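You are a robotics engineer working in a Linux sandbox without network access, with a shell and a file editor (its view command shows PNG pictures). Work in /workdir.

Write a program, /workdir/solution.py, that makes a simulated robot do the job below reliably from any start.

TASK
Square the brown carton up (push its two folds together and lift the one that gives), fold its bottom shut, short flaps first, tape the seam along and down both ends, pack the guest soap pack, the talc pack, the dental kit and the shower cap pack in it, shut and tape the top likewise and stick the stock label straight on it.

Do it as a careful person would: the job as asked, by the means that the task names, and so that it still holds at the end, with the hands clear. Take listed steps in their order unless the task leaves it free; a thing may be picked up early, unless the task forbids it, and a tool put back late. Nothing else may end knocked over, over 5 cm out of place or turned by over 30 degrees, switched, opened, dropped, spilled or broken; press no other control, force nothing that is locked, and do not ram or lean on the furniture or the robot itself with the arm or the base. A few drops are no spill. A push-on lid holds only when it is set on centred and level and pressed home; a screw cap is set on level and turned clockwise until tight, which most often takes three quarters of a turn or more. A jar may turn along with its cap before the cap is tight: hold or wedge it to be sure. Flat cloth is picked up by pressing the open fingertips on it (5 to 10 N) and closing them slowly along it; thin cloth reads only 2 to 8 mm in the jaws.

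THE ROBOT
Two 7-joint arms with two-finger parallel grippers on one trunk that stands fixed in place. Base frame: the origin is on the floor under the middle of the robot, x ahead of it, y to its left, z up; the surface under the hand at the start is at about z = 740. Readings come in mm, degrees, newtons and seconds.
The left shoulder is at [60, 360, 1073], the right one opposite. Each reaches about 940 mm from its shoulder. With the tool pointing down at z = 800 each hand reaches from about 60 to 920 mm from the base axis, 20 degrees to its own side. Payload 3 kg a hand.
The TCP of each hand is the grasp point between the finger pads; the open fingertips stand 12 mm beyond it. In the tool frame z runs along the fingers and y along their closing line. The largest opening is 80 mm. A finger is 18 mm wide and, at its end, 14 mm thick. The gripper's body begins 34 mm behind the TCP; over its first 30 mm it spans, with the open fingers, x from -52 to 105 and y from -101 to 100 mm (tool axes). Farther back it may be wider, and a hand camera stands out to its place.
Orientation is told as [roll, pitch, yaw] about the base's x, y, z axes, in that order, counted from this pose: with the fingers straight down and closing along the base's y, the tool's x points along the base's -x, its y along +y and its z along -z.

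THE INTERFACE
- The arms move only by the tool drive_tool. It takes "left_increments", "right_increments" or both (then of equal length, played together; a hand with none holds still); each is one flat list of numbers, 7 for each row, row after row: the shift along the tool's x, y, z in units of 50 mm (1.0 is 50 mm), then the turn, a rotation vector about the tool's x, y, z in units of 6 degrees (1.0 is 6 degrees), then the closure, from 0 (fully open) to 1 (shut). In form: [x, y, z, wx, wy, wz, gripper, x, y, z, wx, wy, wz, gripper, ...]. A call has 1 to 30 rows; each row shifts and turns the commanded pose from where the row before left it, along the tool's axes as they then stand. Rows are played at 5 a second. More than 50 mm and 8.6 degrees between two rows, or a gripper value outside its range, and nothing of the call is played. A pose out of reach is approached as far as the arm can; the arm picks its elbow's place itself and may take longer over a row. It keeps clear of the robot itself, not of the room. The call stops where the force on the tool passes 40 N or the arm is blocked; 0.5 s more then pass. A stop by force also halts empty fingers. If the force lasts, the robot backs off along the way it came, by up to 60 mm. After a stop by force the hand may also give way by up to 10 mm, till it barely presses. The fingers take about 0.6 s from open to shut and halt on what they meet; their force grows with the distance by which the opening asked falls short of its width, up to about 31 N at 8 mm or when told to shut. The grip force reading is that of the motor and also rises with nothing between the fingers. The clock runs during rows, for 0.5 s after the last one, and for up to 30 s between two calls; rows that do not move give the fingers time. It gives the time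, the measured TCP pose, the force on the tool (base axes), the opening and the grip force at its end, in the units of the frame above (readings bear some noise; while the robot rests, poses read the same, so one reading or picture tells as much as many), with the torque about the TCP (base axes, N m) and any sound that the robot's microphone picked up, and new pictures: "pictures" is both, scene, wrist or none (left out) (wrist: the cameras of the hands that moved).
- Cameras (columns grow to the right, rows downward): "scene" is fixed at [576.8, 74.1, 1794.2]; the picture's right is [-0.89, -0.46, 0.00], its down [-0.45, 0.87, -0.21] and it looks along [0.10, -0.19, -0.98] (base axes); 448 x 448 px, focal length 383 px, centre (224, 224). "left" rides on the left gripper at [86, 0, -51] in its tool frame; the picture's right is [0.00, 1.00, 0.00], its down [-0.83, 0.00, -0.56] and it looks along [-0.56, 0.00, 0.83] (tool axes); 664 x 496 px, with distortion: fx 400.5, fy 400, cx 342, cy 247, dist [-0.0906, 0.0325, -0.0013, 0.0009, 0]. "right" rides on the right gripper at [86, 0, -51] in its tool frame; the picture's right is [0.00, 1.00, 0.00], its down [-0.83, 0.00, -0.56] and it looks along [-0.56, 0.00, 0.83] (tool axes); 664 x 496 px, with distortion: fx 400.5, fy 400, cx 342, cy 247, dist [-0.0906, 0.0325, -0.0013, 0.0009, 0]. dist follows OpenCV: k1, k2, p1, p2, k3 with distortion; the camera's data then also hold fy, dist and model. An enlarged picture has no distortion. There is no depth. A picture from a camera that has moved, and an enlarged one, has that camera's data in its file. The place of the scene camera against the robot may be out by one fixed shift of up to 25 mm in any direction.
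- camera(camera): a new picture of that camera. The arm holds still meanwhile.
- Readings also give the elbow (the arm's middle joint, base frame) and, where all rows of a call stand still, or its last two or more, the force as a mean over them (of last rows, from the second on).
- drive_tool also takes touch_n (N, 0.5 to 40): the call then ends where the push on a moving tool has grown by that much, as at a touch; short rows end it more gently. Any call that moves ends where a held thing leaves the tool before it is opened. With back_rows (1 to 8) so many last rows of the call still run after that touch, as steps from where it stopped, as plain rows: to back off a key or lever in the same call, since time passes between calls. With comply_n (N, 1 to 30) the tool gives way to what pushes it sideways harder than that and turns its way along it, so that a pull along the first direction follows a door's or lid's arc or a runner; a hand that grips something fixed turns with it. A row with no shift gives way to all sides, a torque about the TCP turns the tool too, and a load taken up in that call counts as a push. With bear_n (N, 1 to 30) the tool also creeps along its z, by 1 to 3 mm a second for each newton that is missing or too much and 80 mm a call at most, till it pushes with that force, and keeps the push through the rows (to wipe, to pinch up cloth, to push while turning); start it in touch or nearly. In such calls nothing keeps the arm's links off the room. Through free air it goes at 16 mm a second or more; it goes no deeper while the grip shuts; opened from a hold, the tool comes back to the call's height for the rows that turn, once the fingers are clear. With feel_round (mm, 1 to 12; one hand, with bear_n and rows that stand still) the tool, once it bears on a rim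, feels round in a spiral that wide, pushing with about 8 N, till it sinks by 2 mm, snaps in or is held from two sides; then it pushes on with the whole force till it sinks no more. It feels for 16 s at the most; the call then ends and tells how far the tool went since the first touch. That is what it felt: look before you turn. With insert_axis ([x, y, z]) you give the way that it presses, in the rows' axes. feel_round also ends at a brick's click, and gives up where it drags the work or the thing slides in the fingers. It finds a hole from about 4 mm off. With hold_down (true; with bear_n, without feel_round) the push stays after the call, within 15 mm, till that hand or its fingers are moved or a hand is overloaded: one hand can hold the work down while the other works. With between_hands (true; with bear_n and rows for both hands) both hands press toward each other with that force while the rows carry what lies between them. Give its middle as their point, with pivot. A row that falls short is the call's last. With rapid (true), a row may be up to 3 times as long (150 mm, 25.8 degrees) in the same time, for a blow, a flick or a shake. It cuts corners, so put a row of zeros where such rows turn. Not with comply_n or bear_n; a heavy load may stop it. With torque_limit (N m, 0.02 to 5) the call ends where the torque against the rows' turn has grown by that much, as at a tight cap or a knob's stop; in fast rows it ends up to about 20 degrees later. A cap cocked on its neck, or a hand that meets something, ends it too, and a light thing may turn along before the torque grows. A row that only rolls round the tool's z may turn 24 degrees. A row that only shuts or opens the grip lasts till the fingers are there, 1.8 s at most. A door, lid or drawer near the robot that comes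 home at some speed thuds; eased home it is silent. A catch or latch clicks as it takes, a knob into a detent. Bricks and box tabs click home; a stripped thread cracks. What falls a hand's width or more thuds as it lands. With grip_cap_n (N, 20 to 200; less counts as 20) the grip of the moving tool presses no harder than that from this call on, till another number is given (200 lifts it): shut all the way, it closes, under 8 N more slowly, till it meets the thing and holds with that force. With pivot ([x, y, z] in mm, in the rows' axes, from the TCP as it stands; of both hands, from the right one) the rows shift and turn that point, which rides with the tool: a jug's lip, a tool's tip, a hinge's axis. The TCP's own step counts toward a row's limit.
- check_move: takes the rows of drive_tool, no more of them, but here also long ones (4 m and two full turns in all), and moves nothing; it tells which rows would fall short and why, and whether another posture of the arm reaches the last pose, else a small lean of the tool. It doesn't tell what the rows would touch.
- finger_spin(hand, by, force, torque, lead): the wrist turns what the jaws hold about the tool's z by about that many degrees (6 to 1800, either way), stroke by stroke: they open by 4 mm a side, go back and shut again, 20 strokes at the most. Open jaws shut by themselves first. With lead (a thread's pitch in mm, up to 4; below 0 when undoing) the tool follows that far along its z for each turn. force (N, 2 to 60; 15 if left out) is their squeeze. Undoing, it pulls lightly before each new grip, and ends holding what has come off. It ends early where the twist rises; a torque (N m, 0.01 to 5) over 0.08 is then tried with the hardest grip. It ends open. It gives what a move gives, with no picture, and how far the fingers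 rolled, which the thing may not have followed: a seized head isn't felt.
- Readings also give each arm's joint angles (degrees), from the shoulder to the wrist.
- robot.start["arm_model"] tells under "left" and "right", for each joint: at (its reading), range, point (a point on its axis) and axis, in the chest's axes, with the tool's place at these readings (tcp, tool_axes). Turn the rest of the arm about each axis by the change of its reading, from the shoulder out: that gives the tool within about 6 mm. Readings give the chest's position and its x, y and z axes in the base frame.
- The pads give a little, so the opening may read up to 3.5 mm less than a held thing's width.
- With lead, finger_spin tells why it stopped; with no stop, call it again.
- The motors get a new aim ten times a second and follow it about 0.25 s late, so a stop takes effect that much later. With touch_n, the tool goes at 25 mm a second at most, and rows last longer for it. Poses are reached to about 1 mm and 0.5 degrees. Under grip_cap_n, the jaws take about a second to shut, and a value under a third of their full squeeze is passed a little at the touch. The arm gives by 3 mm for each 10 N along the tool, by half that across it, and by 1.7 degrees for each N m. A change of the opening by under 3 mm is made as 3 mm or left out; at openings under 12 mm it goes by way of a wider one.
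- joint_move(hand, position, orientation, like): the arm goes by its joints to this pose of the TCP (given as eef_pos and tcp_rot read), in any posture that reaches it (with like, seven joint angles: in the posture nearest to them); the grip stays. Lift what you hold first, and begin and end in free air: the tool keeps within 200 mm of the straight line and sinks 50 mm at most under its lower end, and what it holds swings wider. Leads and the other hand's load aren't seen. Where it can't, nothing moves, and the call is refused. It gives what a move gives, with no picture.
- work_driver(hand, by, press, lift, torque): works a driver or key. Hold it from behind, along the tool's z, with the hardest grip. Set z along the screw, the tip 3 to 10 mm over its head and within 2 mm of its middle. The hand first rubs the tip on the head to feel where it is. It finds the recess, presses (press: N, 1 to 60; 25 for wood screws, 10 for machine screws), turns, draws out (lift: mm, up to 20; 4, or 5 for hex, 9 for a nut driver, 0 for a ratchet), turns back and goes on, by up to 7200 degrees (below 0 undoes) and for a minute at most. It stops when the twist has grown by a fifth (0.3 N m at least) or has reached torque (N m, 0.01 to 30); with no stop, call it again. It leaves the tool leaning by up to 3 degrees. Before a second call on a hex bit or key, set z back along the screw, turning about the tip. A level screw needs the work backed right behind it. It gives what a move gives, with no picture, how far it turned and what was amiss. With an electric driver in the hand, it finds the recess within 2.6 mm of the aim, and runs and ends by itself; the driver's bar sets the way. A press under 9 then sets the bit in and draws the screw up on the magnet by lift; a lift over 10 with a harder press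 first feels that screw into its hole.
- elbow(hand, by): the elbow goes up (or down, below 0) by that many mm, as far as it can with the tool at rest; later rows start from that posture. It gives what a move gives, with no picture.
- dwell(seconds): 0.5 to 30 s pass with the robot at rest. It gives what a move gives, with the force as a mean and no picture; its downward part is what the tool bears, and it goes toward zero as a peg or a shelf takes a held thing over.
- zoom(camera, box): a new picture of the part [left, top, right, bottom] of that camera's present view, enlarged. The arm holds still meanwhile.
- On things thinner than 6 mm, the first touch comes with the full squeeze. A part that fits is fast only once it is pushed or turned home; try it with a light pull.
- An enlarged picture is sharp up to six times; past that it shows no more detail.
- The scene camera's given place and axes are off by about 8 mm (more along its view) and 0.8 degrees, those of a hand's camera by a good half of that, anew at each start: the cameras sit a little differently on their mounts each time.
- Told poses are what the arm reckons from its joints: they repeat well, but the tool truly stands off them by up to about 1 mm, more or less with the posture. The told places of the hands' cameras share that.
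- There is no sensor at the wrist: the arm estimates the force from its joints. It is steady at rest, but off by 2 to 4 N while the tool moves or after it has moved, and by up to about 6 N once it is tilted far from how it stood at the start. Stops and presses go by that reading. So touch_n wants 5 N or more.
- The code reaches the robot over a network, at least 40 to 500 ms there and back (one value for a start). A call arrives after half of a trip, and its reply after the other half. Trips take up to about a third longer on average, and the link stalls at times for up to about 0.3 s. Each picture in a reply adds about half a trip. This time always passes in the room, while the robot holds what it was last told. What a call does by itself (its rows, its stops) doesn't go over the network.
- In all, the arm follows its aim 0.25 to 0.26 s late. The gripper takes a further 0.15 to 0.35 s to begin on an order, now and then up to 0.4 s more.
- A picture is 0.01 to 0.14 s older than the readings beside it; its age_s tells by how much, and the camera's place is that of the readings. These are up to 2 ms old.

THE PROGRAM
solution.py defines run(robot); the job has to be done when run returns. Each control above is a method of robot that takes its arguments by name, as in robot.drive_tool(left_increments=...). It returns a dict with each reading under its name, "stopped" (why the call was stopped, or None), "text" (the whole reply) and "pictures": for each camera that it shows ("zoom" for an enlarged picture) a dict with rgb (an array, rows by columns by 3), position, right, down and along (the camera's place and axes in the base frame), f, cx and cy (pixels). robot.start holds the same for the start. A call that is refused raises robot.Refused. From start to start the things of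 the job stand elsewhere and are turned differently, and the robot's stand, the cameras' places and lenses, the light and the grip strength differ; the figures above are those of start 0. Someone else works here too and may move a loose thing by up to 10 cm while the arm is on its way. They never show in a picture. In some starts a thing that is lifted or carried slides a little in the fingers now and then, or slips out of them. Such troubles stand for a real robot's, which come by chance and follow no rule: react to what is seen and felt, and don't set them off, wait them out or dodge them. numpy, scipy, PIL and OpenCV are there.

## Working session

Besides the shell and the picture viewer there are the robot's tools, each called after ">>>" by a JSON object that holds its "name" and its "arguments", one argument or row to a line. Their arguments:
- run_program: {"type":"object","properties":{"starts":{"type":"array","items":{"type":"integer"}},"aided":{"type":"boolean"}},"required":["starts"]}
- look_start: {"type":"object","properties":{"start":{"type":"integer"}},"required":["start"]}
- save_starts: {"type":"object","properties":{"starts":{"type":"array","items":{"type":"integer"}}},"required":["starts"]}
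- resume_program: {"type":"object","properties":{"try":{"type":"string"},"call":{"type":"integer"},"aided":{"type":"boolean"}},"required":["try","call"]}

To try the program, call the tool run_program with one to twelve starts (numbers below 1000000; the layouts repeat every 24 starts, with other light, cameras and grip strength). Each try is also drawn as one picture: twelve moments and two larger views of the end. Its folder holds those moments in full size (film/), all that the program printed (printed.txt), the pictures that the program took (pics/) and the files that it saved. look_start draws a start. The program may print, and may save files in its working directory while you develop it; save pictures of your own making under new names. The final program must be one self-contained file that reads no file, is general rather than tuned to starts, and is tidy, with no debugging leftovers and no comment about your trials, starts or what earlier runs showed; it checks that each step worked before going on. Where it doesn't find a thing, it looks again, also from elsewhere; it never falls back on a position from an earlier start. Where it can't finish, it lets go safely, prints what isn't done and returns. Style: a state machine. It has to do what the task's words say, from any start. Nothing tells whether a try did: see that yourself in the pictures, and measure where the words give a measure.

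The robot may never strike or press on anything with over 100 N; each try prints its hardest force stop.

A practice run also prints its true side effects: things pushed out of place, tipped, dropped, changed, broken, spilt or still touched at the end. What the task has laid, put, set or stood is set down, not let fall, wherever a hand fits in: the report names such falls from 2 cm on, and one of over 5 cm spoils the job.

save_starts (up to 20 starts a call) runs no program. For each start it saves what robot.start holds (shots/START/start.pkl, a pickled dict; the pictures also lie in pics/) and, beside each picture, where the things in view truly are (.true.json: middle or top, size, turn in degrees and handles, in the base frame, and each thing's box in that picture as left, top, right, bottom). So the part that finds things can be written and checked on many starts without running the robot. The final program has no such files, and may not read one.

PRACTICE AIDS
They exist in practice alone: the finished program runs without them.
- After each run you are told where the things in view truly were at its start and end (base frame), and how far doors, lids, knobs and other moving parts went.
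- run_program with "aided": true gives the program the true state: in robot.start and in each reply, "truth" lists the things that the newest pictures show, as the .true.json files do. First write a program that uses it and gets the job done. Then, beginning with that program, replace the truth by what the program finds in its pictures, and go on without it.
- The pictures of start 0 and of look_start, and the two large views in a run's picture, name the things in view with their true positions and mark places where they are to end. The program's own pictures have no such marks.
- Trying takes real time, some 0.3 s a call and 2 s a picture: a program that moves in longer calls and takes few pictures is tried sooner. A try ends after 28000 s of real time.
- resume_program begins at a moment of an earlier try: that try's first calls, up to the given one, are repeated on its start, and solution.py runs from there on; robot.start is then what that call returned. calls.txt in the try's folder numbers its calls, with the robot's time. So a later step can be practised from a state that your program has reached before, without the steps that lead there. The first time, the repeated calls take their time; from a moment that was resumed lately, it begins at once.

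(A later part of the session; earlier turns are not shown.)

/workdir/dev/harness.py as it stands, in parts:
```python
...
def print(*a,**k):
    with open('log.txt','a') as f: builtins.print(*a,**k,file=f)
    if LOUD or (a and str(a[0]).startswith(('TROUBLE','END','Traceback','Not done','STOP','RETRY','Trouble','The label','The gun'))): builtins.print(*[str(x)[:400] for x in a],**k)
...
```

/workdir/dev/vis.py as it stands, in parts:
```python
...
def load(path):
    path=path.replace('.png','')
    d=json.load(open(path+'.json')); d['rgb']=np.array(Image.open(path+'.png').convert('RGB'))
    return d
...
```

View /workdir/runs/095_start26/film.png

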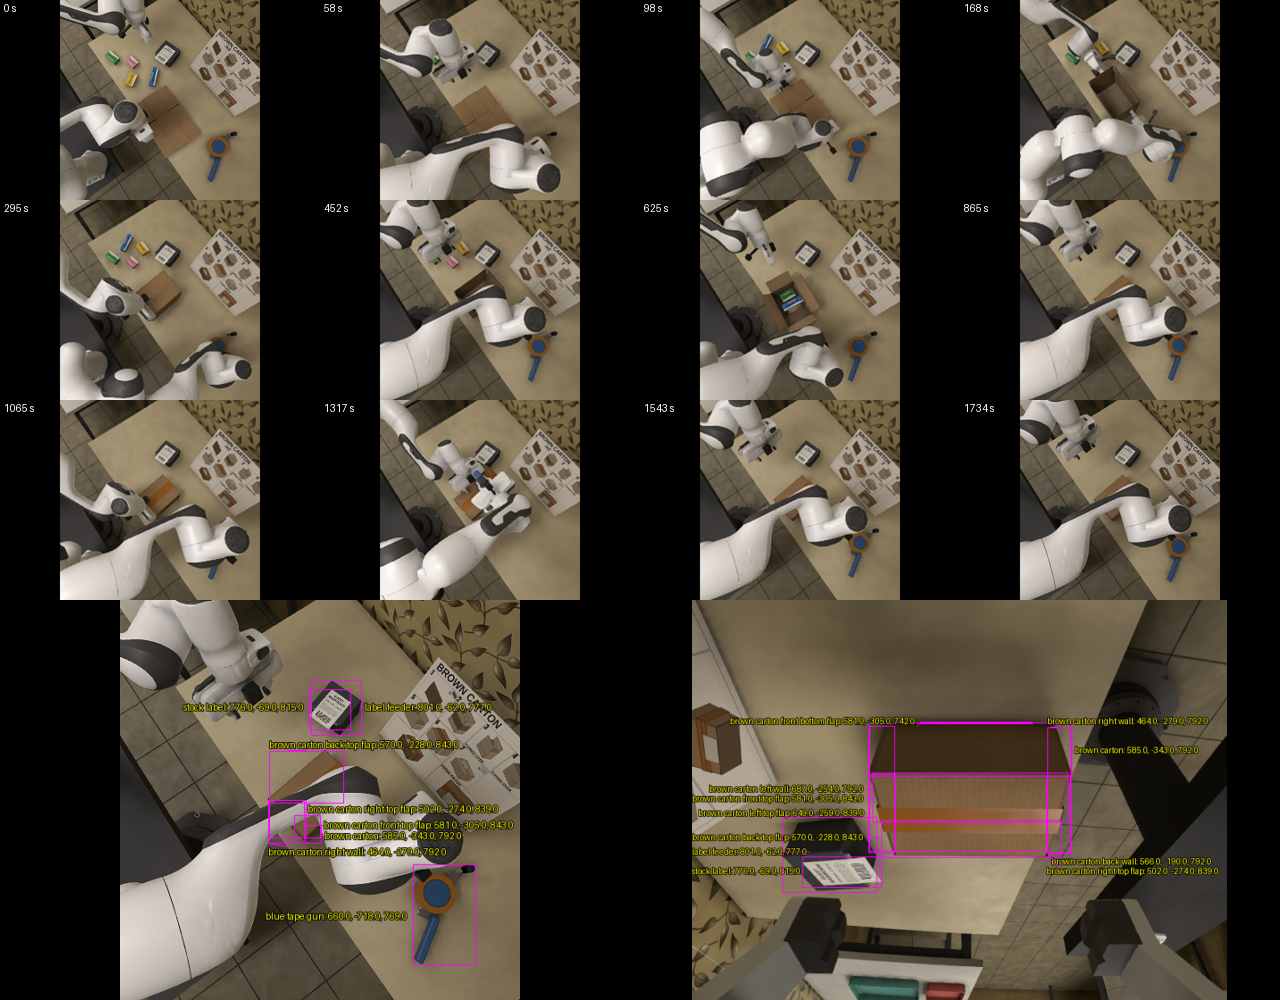

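```bash
cd /workdir/dev; cat > rips2.py <<'EOF'
import pickle,sys,glob,numpy as np,os
for f in sorted(glob.glob('/workdir/runs/0[89]*/log.pkl')):
    run=f.split('/')[-2]
    if int(run[:3])<int(sys.argv[1]): continue
    st,log=pickle.load(open(f,'rb')); seqs=[];last=None
    for n,stt,k,kw,r in log:
        if stt=='tape':
            if last!='tape': seqs.append([])
            if 'time_s' in r and k=='drive_tool': seqs[-1].append((n,r))
        last=stt
    for s in seqs:
        H=[(n,(r.get('heard') or '').replace('rip','r').replace('snap','S').replace(', ',''),r) for n,r in s]
        H=[h for h in H if h[1]]
        if len(H)<5: continue
        top=max(r['right_eef_pos'][2] for n,r in s)<1075
        g=np.median([r['right_grip_force'] for n,r in s])
        txt=' '.join(h[1] for h in H)
        near=[h for h in H if h[2]['right_eef_pos'][0]<h[2]['left_eef_pos'][0]-100]
        ns=txt.count('S')
        if ns>1 or g<28:
            l=[h for h in H if 'r' in h[1]][-1]
            print(run[:3],run[9:],s[0][0],'top' if top else 'bot',f'g{g:.0f}',txt,'| last rip o',l[2]['right_opening'],'pos',np.round(l[2]['right_eef_pos']),'rot',np.round(l[2]['right_tcp_rot']))
EOF
python3 rips2.py 84
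```

```text
084 3 115 bot g21 r r r rr r rrrr r r S | last rip o 22.4 pos [ 406. -148.  991.] rot [88. 33. -3.]
085 10 170 bot g20 r Sr rr rrrr r S | last rip o 22.3 pos [ 390. -145. 1017.] rot [86. 33. -9.]
089 10 170 bot g20 r r Sr rr rrrr r S | last rip o 22.3 pos [ 390. -145. 1017.] rot [88. 34. -4.]
089 10 250 bot g20 r r r rr rrrr r S | last rip o 22.3 pos [ 391. -140. 1018.] rot [86. 34. -8.]
091 10 170 bot g20 r r r rr rrrr r r S | last rip o 22.6 pos [ 373. -148.  966.] rot [88. 23. -4.]
091 10 254 bot g20 r r r rr rrrr r r S | last rip o 22.6 pos [ 374. -143.  963.] rot [88. 22. -5.]
091 10 335 bot g20 r r r rr rrrr r r S | last rip o 22.6 pos [ 374. -146.  964.] rot [88. 22. -4.]
092 10 170 bot g20 r r r rr rrrr r r S | last rip o 22.3 pos [ 372. -146.  968.] rot [89. 23. -4.]
093 30 129 bot g27 r r r rr rrrr r r S | last rip o 22.4 pos [ 368. -154.  989.] rot [88. 32. -4.]
093 30 337 top g27 r r r rr rrrr r r Sr S | last rip o 22.4 pos [ 395. -152.  932.] rot [87. 41. -5.]
093 32 144 bot g25 r r r rr rrrr r r S | last rip o 22.1 pos [ 368. -149.  964.] rot [89. 22. -6.]
093 32 356 top g25 r r r rr r rrrr r rSr S | last rip o 22.4 pos [ 373. -161.  894.] rot [89. 24. -2.]
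093 32 438 top g25 r r r rr rrrr r rSr S | last rip o 22.2 pos [ 374. -160.  895.] rot [89. 24. -3.]
093 32 518 top g25 r r r rr rrrr r r Sr S | last rip o 22.4 pos [ 377. -161.  894.] rot [89. 23. -3.]
093 32 598 top g25 r r r r r rrrr r rSr S | last rip o 22.3 pos [ 380. -164.  894.] rot [89. 24. -2.]
093 32 689 top g25 r r r rr rrrr r rSr S | last rip o 22.4 pos [ 382. -163.  895.] rot [89. 24. -1.]
093 32 770 top g25 r r r rr rrrr r rSr S | last rip o 22.4 pos [ 384. -168.  894.] rot [89. 24. -1.]
095 13 136 bot g23 r r r rr rrrr r rr S | last rip o 22.3 pos [ 337. -180.  972.] rot [88. 22.  0.]
095 13 343 top g23 r r r rr rrrr r rr Sr S | last rip o 23.2 pos [ 336. -186.  895.] rot [89. 21.  2.]
095 13 428 top g23 r r r rr rrrr r rr S | last rip o 22.3 pos [ 335. -184.  902.] rot [89. 24.  3.]
095 26 121 bot g21 r r r rr rrrr r r r S | last rip o 23.5 pos [ 339. -292. 1004.] rot [87. 35.  0.]
095 26 330 top g21 r Sr Sr r rr rrrr r r rSr S | last rip o 23.7 pos [ 331. -294.  919.] rot [88. 30.  2.]
095 26 421 top g21 r r r rr rrrr r r rSr S | last rip o 23.7 pos [ 333. -287.  920.] rot [88. 30.  1.]
095 26 508 top g21 r Sr Sr r rr rrrr r r rSr S | last rip o 23.5 pos [ 332. -293.  921.] rot [88. 31.  2.]
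095 26 597 top g21 rSr Sr r rr rrrr r r rSr S | last rip o 23.7 pos [ 331. -291.  919.] rot [89. 31.  2.]
095 26 689 top g21 r r r rr rrrr r r rSr S | last rip o 23.7 pos [ 330. -287.  920.] rot [89. 31.  3.]
095 26 776 top g21 r r r rr rrrr r r rSr S | last rip o 23.3 pos [ 331. -293.  918.] rot [89. 30.  3.]
095 32 144 bot g25 r r r rr rrrr r rr S | last rip o 22.3 pos [ 367. -143.  970.] rot [89. 22. -6.]
095 32 468 top g25 r r r rr rrrr r rr S | last rip o 22.2 pos [ 373. -163.  902.] rot [89. 24. -2.]
095 42 333 top g39 r r r rr rrrr r r SrSr S | last rip o 22.0 pos [ 447. -140.  930.] rot [ 79.  40. -22.]
095 43 176 bot g26 r r r r rr rrrr rSthud | last rip o 0.0 pos [ 327. -275. 1024.] rot [91. 33. 14.]
```

```bash
cd /workdir; cat src/e_plan.py
```

```text
# ---------------------------------------------------------------- planning

ROLLER = np.array([141.0, -50.0, 29.0])
LEG = 47
PACKING_PITCH = 22
HAND_SHAPE = np.vstack([grid((-24, 0, 24), np.linspace(-101, 101, 15), (-36, -90)), grid((-50, 98), (-15, 15), [-45]),
                        grid([112], (-15, 15), [-66]), grid((-44, 44), (-40, 40, 105), (-125, -170))])
GUN_SHAPE = np.vstack([drum(33.5, 10, 54, 0, 58), grid(np.linspace(-20, 153, 5), [-62], (0, 58)),
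                       grid([120], [0], (0, 58)), grid([153], [-30], (0, 58)),
                       grid(np.linspace(-152, -45, 5), (-28, -7), (14, 44))])


def gun_grasp(lean=0.0, twist=0.0):
    """The hand on the gun's handle, in the gun's frame."""
    return pose([-37, -17.5, 31], turn(EY, -lean) @ turn(EZ, twist) @ DOWN)


def gun_pose(x, z, pitch, y=0.0, roll=90.0):
    """The gun with its roller at x along the seam and z above the table, pitched nose down; unrolled, it lies flat."""
    return tip_pose([x, y, z], turn(EX, roll) @ turn(EZ, -pitch), ROLLER)


def cramping(carton, rim, pitch, margin=0):
    """How much too near the right wrist and the gun's handle come to the shoulder, at the carton's near end."""
    gun = carton @ gun_pose(-135, rim, pitch)
    return (lack(np.linalg.norm(wrist(gun @ gun_grasp(), "right")), 280 + margin)
            + lack(distance(SHOULDER["right"][None], gun @ pose([-152, -17.5, 29])), 165 + margin))


def rearing(angle, y, lean, twist, lift=0.0):
    """The hand at the end of the handle, when the gun is raised on its nose by this angle; in the lying gun's frame."""
    place = [150 - 288 * cos(angle) + 29 * sin(angle), y, 288 * sin(angle) + 28 * cos(angle) + lift]
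    return pose(place, turn(EY, -lean * angle / 60) @ turn(EZ, twist) @ DOWN)


def pitched(pitch):
    return axes([sin(pitch), 0, -cos(pitch)], EX)


def awkwardness(T):
    """A cost for poses that take the left arm near the end of its reach or of its last joint, or fold its wrist."""
    arm = wrist(T, "left")
    reach, backward = np.linalg.norm(arm), -unit(arm[:2]) @ T[:2, 2]
    last_joint = lean_and_twist(T, "left")[1] - math.degrees(math.atan2(arm[1], arm[0]))
    return (3 * lack(last_joint, -175) + 3 * lack(90, last_joint) + lack(-40, stretch(T, "left")) + lack(reach, 430)
            + 0.5 * max(backward, 0) * lack(reach, 680))


def right_arm_reaches(T):
    arm = wrist(T, "right")
    last_joint = lean_and_twist(T, "right")[1] - math.degrees(math.atan2(arm[1], arm[0]))
    return stretch(T, "right") < 6 and np.linalg.norm(arm) > 300 and -105 < last_joint < 195


def cheapest(options):
    """Of options that begin with their cost, the rest of the cheapest; or nothing."""
    return min(options, key=lambda option: option[0])[1:] if options else None


def footprint(frame, xs, ys):
    return apply(frame, grid(np.linspace(*xs, 10), np.linspace(*ys, 8), [0]))


def pack_box(frame, size):
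    return frame, (-size[0] / 2, size[0] / 2), (-size[1] / 2, size[1] / 2), (-50, size[2])


def pack_footprint(frame, size):
    return footprint(*pack_box(frame, size)[:3])


def room(points, frame, *spans):
    """How far the points keep outside a box in this frame; below zero where they enter it."""
    local = apply(inverse(frame), points)[:, :len(spans)]
    low, high = np.array(spans, float).T
    beyond = np.maximum(low - local, local - high)
    return (np.linalg.norm(beyond.clip(0), axis=1) + beyond.max(axis=1).clip(max=0)).min()


def distance(points, frame):
    return np.linalg.norm(points[:, :2] - frame[:2, 3], axis=1).min()


def squaring_room(points, place):
    return min(room(points, place, (-130, 130), (-262, 150)), room(points, place, (-45, 75), (0, 262)),
               distance(points, place) - 145)


def working_room(points, place):
    return min(room(points, place, (-35, 35), (-205, 205)), distance(points, place) - 150)


def open_carton_box(place):
    return on_table(*place[:2, 3], 0), (-120, 120), (-152, 152), (-50, 172)


class Table:
    """What lies where on the table, and the places chosen for the work."""

    def __init__(self, front, left_end):
        self.front, self.left_end = front, left_end
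        self.gun = self.feeder = self.squaring_place = self.work_place = self.packing_place = None
        self.gun_upturned = False
        self.packs = {}
        self.flat_way = []

    @property
    def board(self):
        """A box behind the face of the board that leans at the back of the table."""
        return pose([self.front + 425, 0, TABLE], turn(EY, 26)), (0, 500), (-450, 100), (-100, 400)

    def tall_things(self):
        return np.vstack([footprint(self.feeder, (-57, 84), (-60, 60)), footprint(self.gun, (-153, -20), (-28, -7)),
                          footprint(self.gun, (-20, 153), (-62, 64))])

    def choose_places(self, flat):
        """Chooses where to square the carton, where and how turned to tape it, and where to pack it."""
        tall = self.tall_things()
        packs = [pack_footprint(*pack) for pack in self.packs.values()]
        label_way = footprint(self.feeder, (-230, -57), (-40, 110))
        spots = grid(self.front + np.arange(110, 241, 10), np.arange(-320, 20, 10))

        def way(place):
            return [blend(flat, place, share) for share in np.linspace(0.2, 1, 5)]

        def squaring_cost(place):
            crowding = (lack(room(tall, place, (-127, 127), (-262, 190)), 15)
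                        + lack(room(tall, place, (-50, 50), (-340, 0)), 15)
                        + lack(room(tall, place, (-105, 105), (-315, 262)), 10) + lack(distance(tall, place), 155)
                        + lack(min(room(tall, frame, (-127, 127), (-260, 110)) for frame in way(place)), 8))
            return (10 * crowding + 25 * sum(squaring_room(pack, place) < 5 for pack in packs)
                    + 0.5 * lack(place[0, 3], self.front + 135) + 0.5 * lack(place[0, 3], 520)
                    + 3 * lack(self.front + 190, place[0, 3])
                    + 3 * lack(800, distance(SHOULDER["left"][None], place))
                    + 0.1 * np.linalg.norm(place[:2, 3] - (600, -170)))

        def work_cost(place):
            crowding = (lack(distance(tall, place), 180) + lack(room(tall, place, (-110, 110), (-230, 230)), 10)
                        + lack(room(label_way, place, (-114, 114), (-79, 79)), 15))
            straining = (3 * cramping(place, 179, 38) + cramping(place, 179, 38, 20)
                         + lack(790, distance(SHOULDER["left"][None], place))
                         + lack(-10, stretch(place @ gun_pose(140, 200, 90) @ gun_grasp(), "right")))
            return (10 * crowding + 3 * straining + 15 * sum(working_room(pack, place) < 5 for pack in packs)
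                    + lack(place[0, 3], self.front + 130) + 0.5 * lack(self.front + 190, place[0, 3])
                    + lack(100, gap(place, self.squaring_place)[0])
                    + 1.5 * abs(yaw_of(place)) + 0.3 * lack(place[1, 3], -150))

        self.squaring_place = min((on_table(*spot, 0) for spot in spots), key=squaring_cost)
        self.flat_way = [flat] + way(self.squaring_place)
        self.work_place = min((on_table(*spot, yaw) for spot in spots for yaw in range(-20, 16, 5)), key=work_cost)
        x, y = self.work_place[:2, 3]
        too_far = lack(770, distance(SHOULDER["left"][None], self.work_place))
        self.packing_place = on_table(max(x - 1.6 * too_far, min(x, self.front + 100)), y, 0)

    def spare_room(self, points):
        """How far a pack with this footprint keeps out of the way of the work that is still to do."""
        rooms = [room(points, frame, (-127, 127), (-260, 110)) for frame in self.flat_way]
        rooms += [squaring_room(points, self.squaring_place)] if self.flat_way else []
        return min([working_room(points, place) for place in (self.work_place, self.packing_place)] + rooms)

    def obstacles(self, name):
        """Boxes round the feeder's body and all packs but the named one."""
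        packs = [pack_box(*pack) for other, pack in self.packs.items() if other != name]
        return packs + [(self.feeder, (-30, 84), (-60, 60), (-50, 76))]

    def hand_room(self, T, opening, name, *boxes):
        """How far a hand at this pose keeps from these boxes, the feeder and all packs but the named one."""
        fingers = grid((-9, 9), np.outer((-1, 1), (opening / 2, opening / 2 + 15)).ravel(), (12, -10))
        points = apply(T, np.vstack([HAND_SHAPE, fingers]))
        boxes = [*boxes, (self.feeder, (-57, 0), (-38, 38), (-50, 76)), *self.obstacles(name)]
        return min(points[:, 2].min() - TABLE, *(room(points, *box) for box in boxes))

    def grasps(self, name, frame, carton, pitches=(0, PACKING_PITCH, -PACKING_PITCH)):
        """Clear grasps of a pack in this frame, the easiest first: cost, the left hand's pose in the frame, opening."""
        size = self.packs[name][1]
        options = []
        for pitch, flip in itertools.product(pitches, (0, 180)):
            grasp = pose((size[2] - 2) * EZ, turn(EZ, flip) @ pitched(pitch))
            clear, opening = max((min(10, self.hand_room(frame @ grasp, opening, name, carton)), opening)
                                 for opening in (min(80, size[1] + 24), size[1] + 12))
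            if clear > 3 and stretch(frame @ grasp, "left") < 10:
                options.append((8 * lack(clear, 8) + awkwardness(frame @ grasp), grasp, opening))
        return sorted(options, key=lambda option: option[0])

    def packing_cost(self, name, frame):
        """How hard it will be to take a pack from this frame once the carton stands open."""
        grasps = self.grasps(name, frame, open_carton_box(self.packing_place), [PACKING_PITCH])
        return grasps[0][0] if grasps else 1000

    def well_placed(self, name):
        frame, size = self.packs[name]
        return self.spare_room(pack_footprint(frame, size)) > 5 and self.packing_cost(name, frame) < 50

    def table_room(self, points):
        return min(points[:, 0].min() - self.front, self.left_end - points[:, 1].max())

    def parking(self, name, carton):
        """A grasp of a pack, its opening, and a free place for the pack from which it is easy to take again."""
        frame, size = self.packs[name]
        grasps = self.grasps(name, frame, carton)
        if not grasps:
            return None
        others = np.vstack([footprint(*box[:3]) for box in self.obstacles(name)])
        places = []
        for x, y, yaw in grid(range(35, 400, 20), np.arange(0, self.left_end - 30, 20), range(0, 180, 30)):
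            place = on_table(self.front + x, y, yaw)
            points = pack_footprint(place, size)
            inside, apart = self.table_room(points), room(others, *pack_box(place, size)[:3])
            if inside > 10 and apart > 10 and self.spare_room(points) > 12:
                strain = min(awkwardness(place @ pose(30 * EZ, turn(EZ, flip) @ pitched(PACKING_PITCH)))
                             for flip in (0, 180))
                places.append((strain + lack(apart, 45) + lack(inside, 25) + 0.05 * gap(place, frame)[0], place))
        places.sort(key=lambda option: option[0])
        places = (place for _, place in places if self.packing_cost(name, place) < 25)
        options = []
        for (rank, place), flip, (cost, grasp, opening) in itertools.product(
                enumerate(itertools.islice(places, 25)), (0, 180), grasps):
            place = place @ pose([0, 0, 0], turn(EZ, flip))
            if self.hand_room(place @ grasp, size[1] + 12, name, carton) > 6:
                strain = awkwardness(place @ grasp) + 0.03 * gap(place, frame)[1]
                options.append((cost + rank + strain, grasp, opening, place))
        return cheapest(options)

    def sliding(self, name, carton):
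        """For a pack that is hemmed in: the left hand's pose in its frame, and the shift that draws it free."""
        frame, size = self.packs[name]
        points = pack_footprint(frame, size)
        options = []
        for length, heading in grid(range(20, 141, 20), range(0, 360, 30)):
            shift = length * turn(EZ, heading) @ EX
            grasps = self.grasps(name, shifted(frame, shift), carton)
            if not grasps or self.table_room(points + shift) < 5:
                continue
            swept = np.vstack([points + share * shift for share in (0.25, 0.5, 0.75, 1)])
            crowding = sum(lack(room(swept, *box[:3]), 3) for box in [carton, *self.obstacles(name)])
            for share, yaw, pitch in grid((0, -0.3, 0.3), range(0, 360, 45), (0, -PACKING_PITCH)):
                tip = [9 * (pitch < 0), 0, 12.5]
                press = tip_pose([share * size[0], 0, size[2]], turn(EZ, yaw) @ pitched(pitch), tip)
                clear = min(self.hand_room(shifted(frame @ press, part * shift), 4, name, carton) for part in (0, 1))
                if clear > 4 and stretch(frame @ press, "left") < 10:
                    cost = grasps[0][0] + 20 * crowding + 0.5 * length + 60 * abs(share) + 3 * lack(clear, 12)
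                    options.append((cost + awkwardness(frame @ press), press, shift))
        return cheapest(options)

    def right_hand_room(self, T, opening, carton):
        """How far the right hand at this pose, and its forearm, keep from all but the gun; below zero out of reach."""
        forearm = SHOULDER["right"] + np.outer((1, 0.8, 0.6), forearm_end(T, "right")) + np.outer((0, 40, 80), EZ)
        clear = min(self.hand_room(T, opening, None, carton, self.board), room(forearm, *carton) - 95)
        return clear if right_arm_reaches(T) else -1.0

    def gun_room(self, frames, carton):
        points = np.vstack([apply(frame, GUN_SHAPE) for frame in frames])
        return min(room(points, *box) for box in [carton, self.board, *self.obstacles(None)])

    def fetching(self, place, carton):
        """A clear grip on the gun, and the frame as near to place as may be in which this grip can lay it down."""
        options = []
        for lean, twist, short in grid((0, 4, 8, 13, -13), (0, 180), (0, -45, 45)):
            grip, goal = gun_grasp(lean, twist), place @ pose([0, 0, 0], turn(EZ, short))
            if self.right_hand_room(self.gun @ grip, 56, carton) > 3 and right_arm_reaches(goal @ grip):
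                strain = max(lack(-10, stretch(frame @ grip, "right")) for frame in (self.gun, goal))
                options.append((abs(lean) + twist + 10 * abs(short) + strain, grip, goal))
        return cheapest(options)

    def turning_over(self, place, carton):
        """For a gun that lies upside down: the ways of the hand that raise it, swing it over and lay it down there."""
        options = []
        for lean, twist, short in grid((6, 33, 60), (0, 180), (0, -45, 45, -90, 90)):
            goal = place @ pose([0, 0, 0], turn(EZ, short))
            up = [self.gun @ rearing(angle, 17.5, lean, twist) for angle in range(0, 61, 5)]
            down = [goal @ rearing(angle, -17.5, 66 - lean, twist + 180) for angle in range(60, -1, -5)]
            over = [raised(up[-1], 45), raised(down[0], 45), down[0]]
            if min(self.right_hand_room(T, 56, carton) for T in up[::4] + over + down[::4]) > 3:
                options.append((abs(short) + abs(lean - 33) + gap(*over[:2])[1], up, over, down))
        return cheapest(options)

    def raking(self, point, carton):
        """A clear pose of the right hand with its fingertips at this point."""
        options = []
        for forward, leftward, twist in grid((0, 12, 24, 36), (0, 15, 30), range(0, 360, 45)):
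            T = tip_pose(point, turn(EY, -forward) @ turn(EX, leftward) @ turn(EZ, twist) @ DOWN, [0, 0, 12.5])
            if (clear := self.right_hand_room(T, 0, carton)) > 0:
                options.append((10 * lack(clear, 15) + forward + leftward, T))
        return cheapest(options)
```

```bash
cd /workdir; F='s/ true c[^]]*] h[^]]*]//g; s/ roller [^]]*]//g; s/  fits [0-9. ]*//g; s/ tal=.*//'; sed "$F" runs/095_start46/log.txt | grep -n "pack\|Trouble\|survey" | cut -c1-700 | head -24; echo; sed "$F" runs/095_start32/log.txt | grep -n "pack\|Trouble\|survey" | cut -c1-800; echo;  sed "$F" runs/095_start4/log.txt | grep -n "pack\|Trouble\|survey" | cut -c1-800
```

```text
1:[survey 0]    front 466.0 left 540.0 Q [586. -90.] W [ 616. -160.] 0; brown  [-4.5 -2.2] 0.0 blue t [-2.4  1.3] -0.2 stock  [-5.8 -3. ] -0.4 talc p [-4.8 -4.8] 1.3 guest  [-3.  -3.9] -0.8 shower [-2.4 -4.3] 0.3 dental [-6.  -3.2] -0.2
2:[clear_space 6]  pack gues [562. 200.] 1 (84, 54, 32) s=0.57[clear_space 16]  pack dent [707. 108.] 79 (125, 36, 28) s=0.59[clear_space 26]  pack dent [648. 109.] 75 (125, 36, 28) s=0.77[clear_space 36]  pack talc [766. 279.] 35 (88, 48, 34) s=0.61[clear_space 47][drag 47]C [670. -76.] -0 s=0.58 a=0 e=[-0.  -1.5] -0.1 W=2 B[0 -0 . .] T[0 -0 . .] t0
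13: flap_edges=0.085[pack 232]  pack talc [821. 361.] 34 (88, 48, 34) s=0.67  pack talc [821. 361.] 34 (88, 48, 34) s=0.53  pack talc [801. 368.] 62 (88, 48, 34) s=0.32  pack talc [819. 362.] 35 (88, 48, 34) s=0.55  pack talc [819. 361.] 34 (88, 48, 34) s=0.72  pack talc [821. 362.] 32 (88, 48, 34) s=0.52  pack talc [821. 354.] 37 (88, 34, 48) s=0.30  pack talc [819. 362.] 35 (88, 48, 34) s=0.55  pack talc [819. 362.] 34 (88, 48, 34) s=0.72  pack talc [824. 363.] 37 (88, 48, 34) s=0.50  pack talc [817. 359.] 46 (88, 34, 48) s=0.32  pack talc [819. 362.] 36 (88, 48, 34) s=0.55  pack talc [819. 361.] 34 (88, 48, 34) s=0.72  pack talc [823. 361.] 35 (88, 48, 34) s=0.53  pack talc [803. 368.] 59
14:[recover 292][check_pack 298]C [ 616. -165.] -2 s=0.55 a=90 e=[ 0.6 -4.1] 1.2 W=88.4 B[90 90 . .] T[-37 -38 -36 -37] t90
15: shows=0.000[pack 301]  pack talc [823. 361.] 34 (88, 48, 34) s=0.53  pack talc [802. 367.] 63 (88, 48, 34) s=0.31  pack talc [820. 362.] 34 (88, 48, 34) s=0.55  pack talc [819. 361.] 34 (88, 48, 34) s=0.72  pack talc [824. 363.] 35 (88, 48, 34) s=0.52  pack talc [822. 354.] 37 (88, 34, 48) s=0.31  pack talc [820. 362.] 35 (88, 48, 34) s=0.55  pack talc [818. 361.] 34 (88, 48, 34) s=0.72  pack talc [823. 361.] 34 (88, 48, 34) s=0.53  pack talc [803. 365.] 62 (88, 48, 34) s=0.28  pack talc [818. 363.] 37 (88, 48, 34) s=0.55  pack talc [819. 361.] 34 (88, 48, 34) s=0.72  pack talc [821. 361.] 33 (88, 48, 34) s=0.50  pack talc [804. 367.] 62 (88, 48, 34) s=0.33  pack talc [819. 362.] 35 (88,
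16:[recover 359][check_pack 365]C [ 616. -162.] -4 s=0.54 a=90 e=[ 0.9 -0.4] -0.8 W=88.4 B[90 90 . .] T[-37 -38 -36 -37] t90
17: shows=0.000[pack 369]  pack talc [821. 361.] 33 (88, 48, 34) s=0.50  pack talc [803. 369.] 63 (88, 48, 34) s=0.33  pack talc [819. 362.] 36 (88, 48, 34) s=0.55  pack talc [818. 361.] 35 (88, 48, 34) s=0.72  pack talc [821. 361.] 32 (88, 48, 34) s=0.51  pack talc [805. 367.] 62 (88, 48, 34) s=0.31  pack talc [820. 362.] 35 (88, 48, 34) s=0.55  pack talc [819. 361.] 34 (88, 48, 34) s=0.72  pack talc [823. 361.] 35 (88, 48, 34) s=0.53  pack talc [820. 348.] 11 (88, 48, 34) s=0.29  pack talc [820. 362.] 35 (88, 48, 34) s=0.55  pack talc [819. 362.] 34 (88, 48, 34) s=0.72  pack talc [823. 361.] 35 (88, 48, 34) s=0.55  pack talc [803. 368.] 63 (88, 48, 34) s=0.33  pack talc [819. 362.] 36 (88,
18:[recover 427][check_pack 433]C [ 616. -165.] -2 s=0.55 a=90 e=[ 0.7 -4.1] 1.2 W=88.4 B[90 90 . .] T[-37 -38 -36 -37] t90
19: shows=0.000[pack 437]  pack talc [823. 361.] 35 (88, 48, 34) s=0.54  pack talc [805. 367.] 58 (88, 48, 34) s=0.32  pack talc [820. 362.] 35 (88, 48, 34) s=0.55  pack talc [819. 361.] 34 (88, 48, 34) s=0.72  pack talc [821. 361.] 33 (88, 48, 34) s=0.53  pack talc [803. 366.] 60 (88, 48, 34) s=0.29  pack talc [820. 362.] 35 (88, 48, 34) s=0.55  pack talc [819. 361.] 34 (88, 48, 34) s=0.72  pack talc [821. 361.] 33 (88, 48, 34) s=0.50  pack talc [804. 366.] 59 (88, 48, 34) s=0.31  pack talc [820. 362.] 35 (88, 48, 34) s=0.55  pack talc [818. 361.] 34 (88, 48, 34) s=0.72  pack talc [824. 361.] 34 (88, 48, 34) s=0.54  pack talc [804. 367.] 61 (88, 48, 34) s=0.33  pack talc [820. 362.] 35 (88,
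20:[recover 495][check_pack 501]C [ 616. -162.] -4 s=0.55 a=90 e=[ 1.  -0.4] -1.1 W=88.4 B[90 90 . .] T[-37 -38 -36 -37] t90
21: shows=0.000[pack 505]  pack talc [824. 363.] 35 (88, 48, 34) s=0.52  pack talc [808. 368.] 55 (88, 48, 34) s=0.32  pack talc [819. 362.] 35 (88, 48, 34) s=0.55  pack talc [819. 362.] 33 (88, 48, 34) s=0.72  pack talc [823. 361.] 35 (88, 48, 34) s=0.53  pack talc [820. 348.] 10 (88, 48, 34) s=0.28  pack talc [820. 362.] 35 (88, 48, 34) s=0.55  pack talc [819. 362.] 35 (88, 48, 34) s=0.72  pack talc [823. 361.] 35 (88, 48, 34) s=0.53  pack talc [805. 365.] 61 (88, 48, 34) s=0.29  pack talc [819. 362.] 35 (88, 48, 34) s=0.55  pack talc [819. 362.] 35 (88, 48, 34) s=0.72  pack talc [821. 361.] 33 (88, 48, 34) s=0.53  pack talc [802. 367.] 63 (88, 48, 34) s=0.30  pack talc [819. 362.] 36 (88,
22:[recover 563][check_pack 569]C [ 616. -165.] -2 s=0.55 a=90 e=[ 0.9 -4.1] 1.2 W=88.4 B[90 90 . .] T[-37 -38 -36 -37] t90
23: shows=0.000[pack 573]  pack talc [824. 361.] 34 (88, 48, 34) s=0.54  pack talc [804. 368.] 62 (88, 48, 34) s=0.34  pack talc [819. 362.] 36 (88, 48, 34) s=0.55  pack talc [820. 361.] 34 (88, 48, 34) s=0.73  pack talc [823. 361.] 35 (88, 48, 34) s=0.51  pack talc [803. 364.] 56 (88, 48, 34) s=0.26  pack talc [819. 362.] 36 (88, 48, 34) s=0.55  pack talc [819. 361.] 34 (88, 48, 34) s=0.72  pack talc [824. 363.] 35 (88, 48, 34) s=0.52  pack talc [822. 347.] 4 (88, 48, 34) s=0.28  pack talc [819. 362.] 36 (88, 48, 34) s=0.55  pack talc [819. 362.] 34 (88, 48, 34) s=0.72  pack talc [821. 362.] 33 (88, 48, 34) s=0.52  pack talc [803. 366.] 63 (88, 48, 34) s=0.28  pack talc [819. 362.] 35 (88, 
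24:[recover 631][check_pack 637]C [ 616. -162.] -4 s=0.55 a=90 e=[ 1.  -1.1] -0.7 W=88.4 B[90 90 . .] T[-37 -38 -36 -37] t90
25: shows=0.000[pack 641]  pack talc [821. 362.] 33 (88, 48, 34) s=0.51  pack talc [821. 347.] 5 (88, 48, 34) s=0.28  pack talc [819. 362.] 36 (88, 48, 34) s=0.55  pack talc [819. 361.] 34 (88, 48, 34) s=0.72  pack talc [823. 361.] 35 (88, 48, 34) s=0.52  pack talc [823. 354.] 37 (88, 34, 48) s=0.30  pack talc [820. 362.] 35 (88, 48, 34) s=0.55  pack talc [819. 361.] 34 (88, 48, 34) s=0.73  pack talc [823. 361.] 35 (88, 48, 34) s=0.52  pack talc [802. 368.] 63 (88, 48, 34) s=0.32  pack talc [819. 362.] 35 (88, 48, 34) s=0.55  pack talc [819. 361.] 34 (88, 48, 34) s=0.72  pack talc [823. 361.] 35 (88, 48, 34) s=0.55[pack 697]  pack talc [837. 371.] 34 (88, 48, 34) s=0.61[check_pack 711]C [ 61
26: shows=0.163[pack 715]  pack gues [576. 424.] 30 (54, 32, 84) s=0.65  pack gues [563. 420.] 30 (84, 54, 32) s=0.65  pack gues [576. 424.] 30 (54, 32, 84) s=0.66  pack gues [563. 419.] 29 (84, 54, 32) s=0.64Trouble in pack: the guest soap pack does not lie still
27:[recover 725][check_pack 731]C [ 616. -163.] -4 s=0.54 a=90 e=[ 0.9 -0.9] -0.5 W=88.4 B[90 90 . .] T[-37 -38 -36 -37] t90
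28: shows=0.000[pack 734]  pack gues [577. 424.] 30 (54, 32, 84) s=0.64  pack gues [563. 420.] 30 (84, 54, 32) s=0.65  pack gues [576. 424.] 31 (54, 32, 84) s=0.65  pack gues [563. 419.] 29 (84, 54, 32) s=0.65Trouble in pack: the guest soap pack does not lie still
29:[recover 744][check_pack 750]C [ 616. -165.] -2 s=0.56 a=90 e=[ 0.7 -3.1] 1.0 W=88.4 B[90 90 . .] T[-37 -38 -36 -37] t90
30: shows=0.000[pack 753]  pack gues [577. 424.] 31 (54, 32, 84) s=0.64  pack gues [563. 420.] 30 (84, 54, 32) s=0.63  pack gues [576. 424.] 30 (54, 32, 84) s=0.65  pack gues [563. 420.] 30 (84, 54, 32) s=0.65Trouble in pack: the guest soap pack does not lie still
31:[recover 763][check_pack 769]C [ 616. -162.] -4 s=0.56 a=90 e=[ 0.8 -0.1] -0.8 W=88.4 B[90 90 . .] T[-37 -38 -36 -37] t90
32: shows=0.000[pack 772]  pack gues [576. 424.] 30 (54, 32, 84) s=0.65  pack gues [563. 420.] 30 (84, 54, 32) s=0.64  pack gues [576. 424.] 30 (54, 32, 84) s=0.65  pack gues [562. 420.] 30 (84, 54, 32) s=0.64Trouble in pack: the guest soap pack does not lie still
33:[recover 782][check_pack 788]C [ 616. -165.] -2 s=0.55 a=90 e=[ 0.6 -3.1] 1.0 W=88.4 B[90 90 . .] T[-37 -38 -36 -37] t90
34: shows=0.000[pack 791]  pack gues [576. 424.] 31 (54, 32, 84) s=0.64  pack gues [563. 420.] 29 (84, 54, 32) s=0.64  pack gues [576. 424.] 31 (54, 32, 84) s=0.64  pack gues [563. 420.] 30 (84, 54, 32) s=0.63Trouble in pack: the guest soap pack does not lie still

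1:[survey 0]    front 520.0 left 399.0 Q [ 640. -170.] W [ 640. -160.] 0; brown  [ 1.  -2.2] -0.1 blue t [ 1.8 -1.8] -0.6 stock  [ 2.1 -0.9] 0.0 talc p [ 1.8 -1.5] 0.8 guest  [ 1.4 -0.7] 1.5 shower [ 1.8 -1.1] 1.0 dental [ 1.4 -0.9] -0.6
2:[clear_space 6]  pack gues [591.   9.] 15 (84, 54, 32) s=0.64[clear_space 16]  pack dent [691.   9.] 87 (125, 36, 28) s=0.73[clear_space 26]  pack dent [674.  18.] 86 (125, 36, 28) s=0.70[clear_space 36]  pack talc [849. 150.] 66 (88, 48, 34) s=0.64[clear_space 46][drag 46]C [ 720. -225.] -0 s=0.59 a=0 e=[0.2 0. ] 0.0 W=2 B[0 -0 . .] T[0 -0 . .] t0
13: flap_edges=0.097[pack 236]  pack talc [819. 201.] 66 (88, 48, 34) s=0.71[check_pack 249]C [ 625. -157.] -4 s=0.52 a=90 e=[2.  1.8] -1.0 W=89.4 B[90 90 . .] T[-37 -37 -36 -36] t90
14: shows=0.169[pack 252]  pack gues [596. 139.] 0 (84, 54, 32) s=0.65
15:    #264 L p=[ 633. -170.  784.] e=[-0.8  1.   0. ] F=[0.8 0.  1.5] o=62.8 snap the left forearm leant on something, up to 4 N[check_pack 266]C [ 629. -168.] -10 s=0.52 a=90 e=[0.9 1.3] -0.7 W=89.4 B[90 90 . .] T[-37 -37 -36 -36] t90
16: shows=0.149[pack 269]  pack show [732. 176.] 43 (70, 50, 28) s=0.51  pack show [733. 177.] 43 (70, 50, 28) s=0.66  pack show [732. 177.] 43 (70, 50, 28) s=0.54  pack show [733. 177.] 43 (70, 50, 28) s=0.69  pack show [732. 176.] 43 (70, 50, 28) s=0.53  pack show [732. 176.] 43 (70, 50, 28) s=0.64  pack show [732. 176.] 43 (70, 50, 28) s=0.59Trouble in pack: the shower cap pack is not in the fingers
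17:[recover 291][check_pack 297]C [ 630. -169.] -10 s=0.54 a=90 e=[2.3 1.1] -1.3 W=89.4 B[90 90 . .] T[-37 -37 -36 -36] t90
18: shows=0.000[pack 300]  pack show [727. 159.] 28 (70, 50, 28) s=0.08  pack show [696. 174.] 39 (70, 50, 28) s=0.09  pack show [699. 172.] 48 (70, 50, 28) s=0.08  pack show [722. 184.] 78 (70, 50, 28) s=0.10  pack show [638. 167.] 31 (70, 50, 28) s=0.67  pack show [637. 166.] 32 (70, 50, 28) s=0.48  pack show [639. 166.] 31 (70, 50, 28) s=0.67  pack show [637. 166.] 32 (70, 50, 28) s=0.44  pack show [639. 166.] 31 (70, 50, 28) s=0.65  pack show [637. 166.] 32 (70, 50, 28) s=0.49  pack show [639. 166.] 31 (70, 50, 28) s=0.66Trouble in pack: the shower cap pack does not lie still
19:[recover 331][check_pack 337]C [ 630. -170.] -10 s=0.53 a=90 e=[ 2.1 -0.4] -1.0 W=89.4 B[90 90 . .] T[-37 -37 -36 -36] t90
20: shows=0.000[pack 340]  pack show [638. 166.] 32 (70, 50, 28) s=0.50  pack show [639. 166.] 31 (70, 50, 28) s=0.67  pack show [637. 166.] 32 (70, 50, 28) s=0.51  pack show [638. 165.] 31 (70, 50, 28) s=0.66  pack show [638. 166.] 32 (70, 50, 28) s=0.50  pack show [639. 166.] 31 (70, 50, 28) s=0.67  pack show [637. 166.] 32 (70, 50, 28) s=0.52  pack show [639. 166.] 31 (70, 50, 28) s=0.67Trouble in pack: the shower cap pack does not lie still
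21:[recover 362][check_pack 368]C [ 630. -169.] -10 s=0.53 a=90 e=[2.2 0.4] -1.0 W=89.4 B[90 90 . .] T[-37 -37 -36 -36] t90
22: shows=0.000[pack 371]  pack show [638. 166.] 32 (70, 50, 28) s=0.49  pack show [639. 166.] 31 (70, 50, 28) s=0.66  pack show [637. 166.] 32 (70, 50, 28) s=0.48  pack show [638. 165.] 31 (70, 50, 28) s=0.66  pack show [637. 166.] 32 (70, 50, 28) s=0.43  pack show [639. 166.] 31 (70, 50, 28) s=0.67  pack show [638. 166.] 32 (70, 50, 28) s=0.56[check_pack 400]C [ 630. -169.] -10 s=0.53 a=90 e=[2.2 0.4] -1.3 W=89.4 B[90 90 . .] T[-37 -37 -36 -36] t90
23: shows=0.129[pack 403]  pack dent [616. 239.] 180 (125, 36, 28) s=0.71[check_pack 417]C [ 630. -170.] -10 s=0.52 a=90 e=[ 2.1 -0.4] -0.7 W=89.4 B[90 90 . .] T[-37 -37 -36 -36] t90

1:[survey 0]    front 373.0 left 399.0 Q [ 493. -170.] W [ 563. -240.] 15; brown  [ 0.7 -0.8] 0.1 blue t [ 2.3 -0.7] -0.4 stock  [ 3.1 -2.9] -0.5 talc p [0.8 0.2] 1.0 guest  [1.  2.2] 1.0 shower [0.5 1.2] -0.5 dental [1.8 0.2] -0.4
2:[clear_space 6]  pack gues [460. -27.] 89 (84, 54, 32) s=0.77[clear_space 16]  pack dent [490.  95.] 13 (125, 36, 28) s=0.67[clear_space 26][drag 26]C [ 509. -219.] 8 s=0.60 a=0 e=[-1.   0.4] 0.1 W=2 B[0 -0 . .] T[0 -0 . 0] t0
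13: flap_edges=0.077[pack 212]  pack talc [662.  82.] 75 (88, 48, 34) s=0.73[check_pack 226]C [ 538. -238.] -3 s=0.60 a=90 e=[0.9 1.9] -0.9 W=89 B[90 90 . .] T[-38 -38 -37 -38] t90
14: shows=0.150[pack 229]  pack gues [668. 200.] 1 (84, 54, 32) s=0.68
15:    #241 L p=[ 544. -251.  788.] e=[-1.2  0.5 -0.2] F=[0.8 0.5 1.1] o=62.7 snap the left forearm leant on something, up to 5 N[check_pack 243]C [ 540. -244.] -8 s=0.62 a=90 e=[-0.6  0.9] -0.5 W=89 B[. 90 . .] T[-37 -38 -37 -38] t90
16: shows=0.121[pack 247]  pack show [530. 220.] 139 (70, 50, 28) s=0.67Trouble in pack: the shower cap pack is not in the fingers
17:[recover 254][check_pack 260]C [ 541. -246.] -6 s=0.59 a=90 e=[ 0.6 -1.5] 0.7 W=89 B[90 . . .] T[-37 -38 -37 -38] t90
18: shows=0.000[pack 263]  pack show [487. 301.] 140 (70, 50, 28) s=0.63  pack show [486. 301.] 140 (70, 50, 28) s=0.67[check_pack 279]C [ 541. -244.] -7 s=0.59 a=90 e=[0.1 0.8] -0.3 W=89 B[90 . . .] T[-37 -38 -37 -38] t90
19: shows=0.139[pack 282]  pack dent [629. 300.] 0 (125, 36, 28) s=0.74[check_pack 296]C [ 541. -244.] -7 s=0.58 a=90 e=[0.1 0.8] -0.3 W=89 B[. 90 . .] T[-37 -38 -37 -38] t90
```

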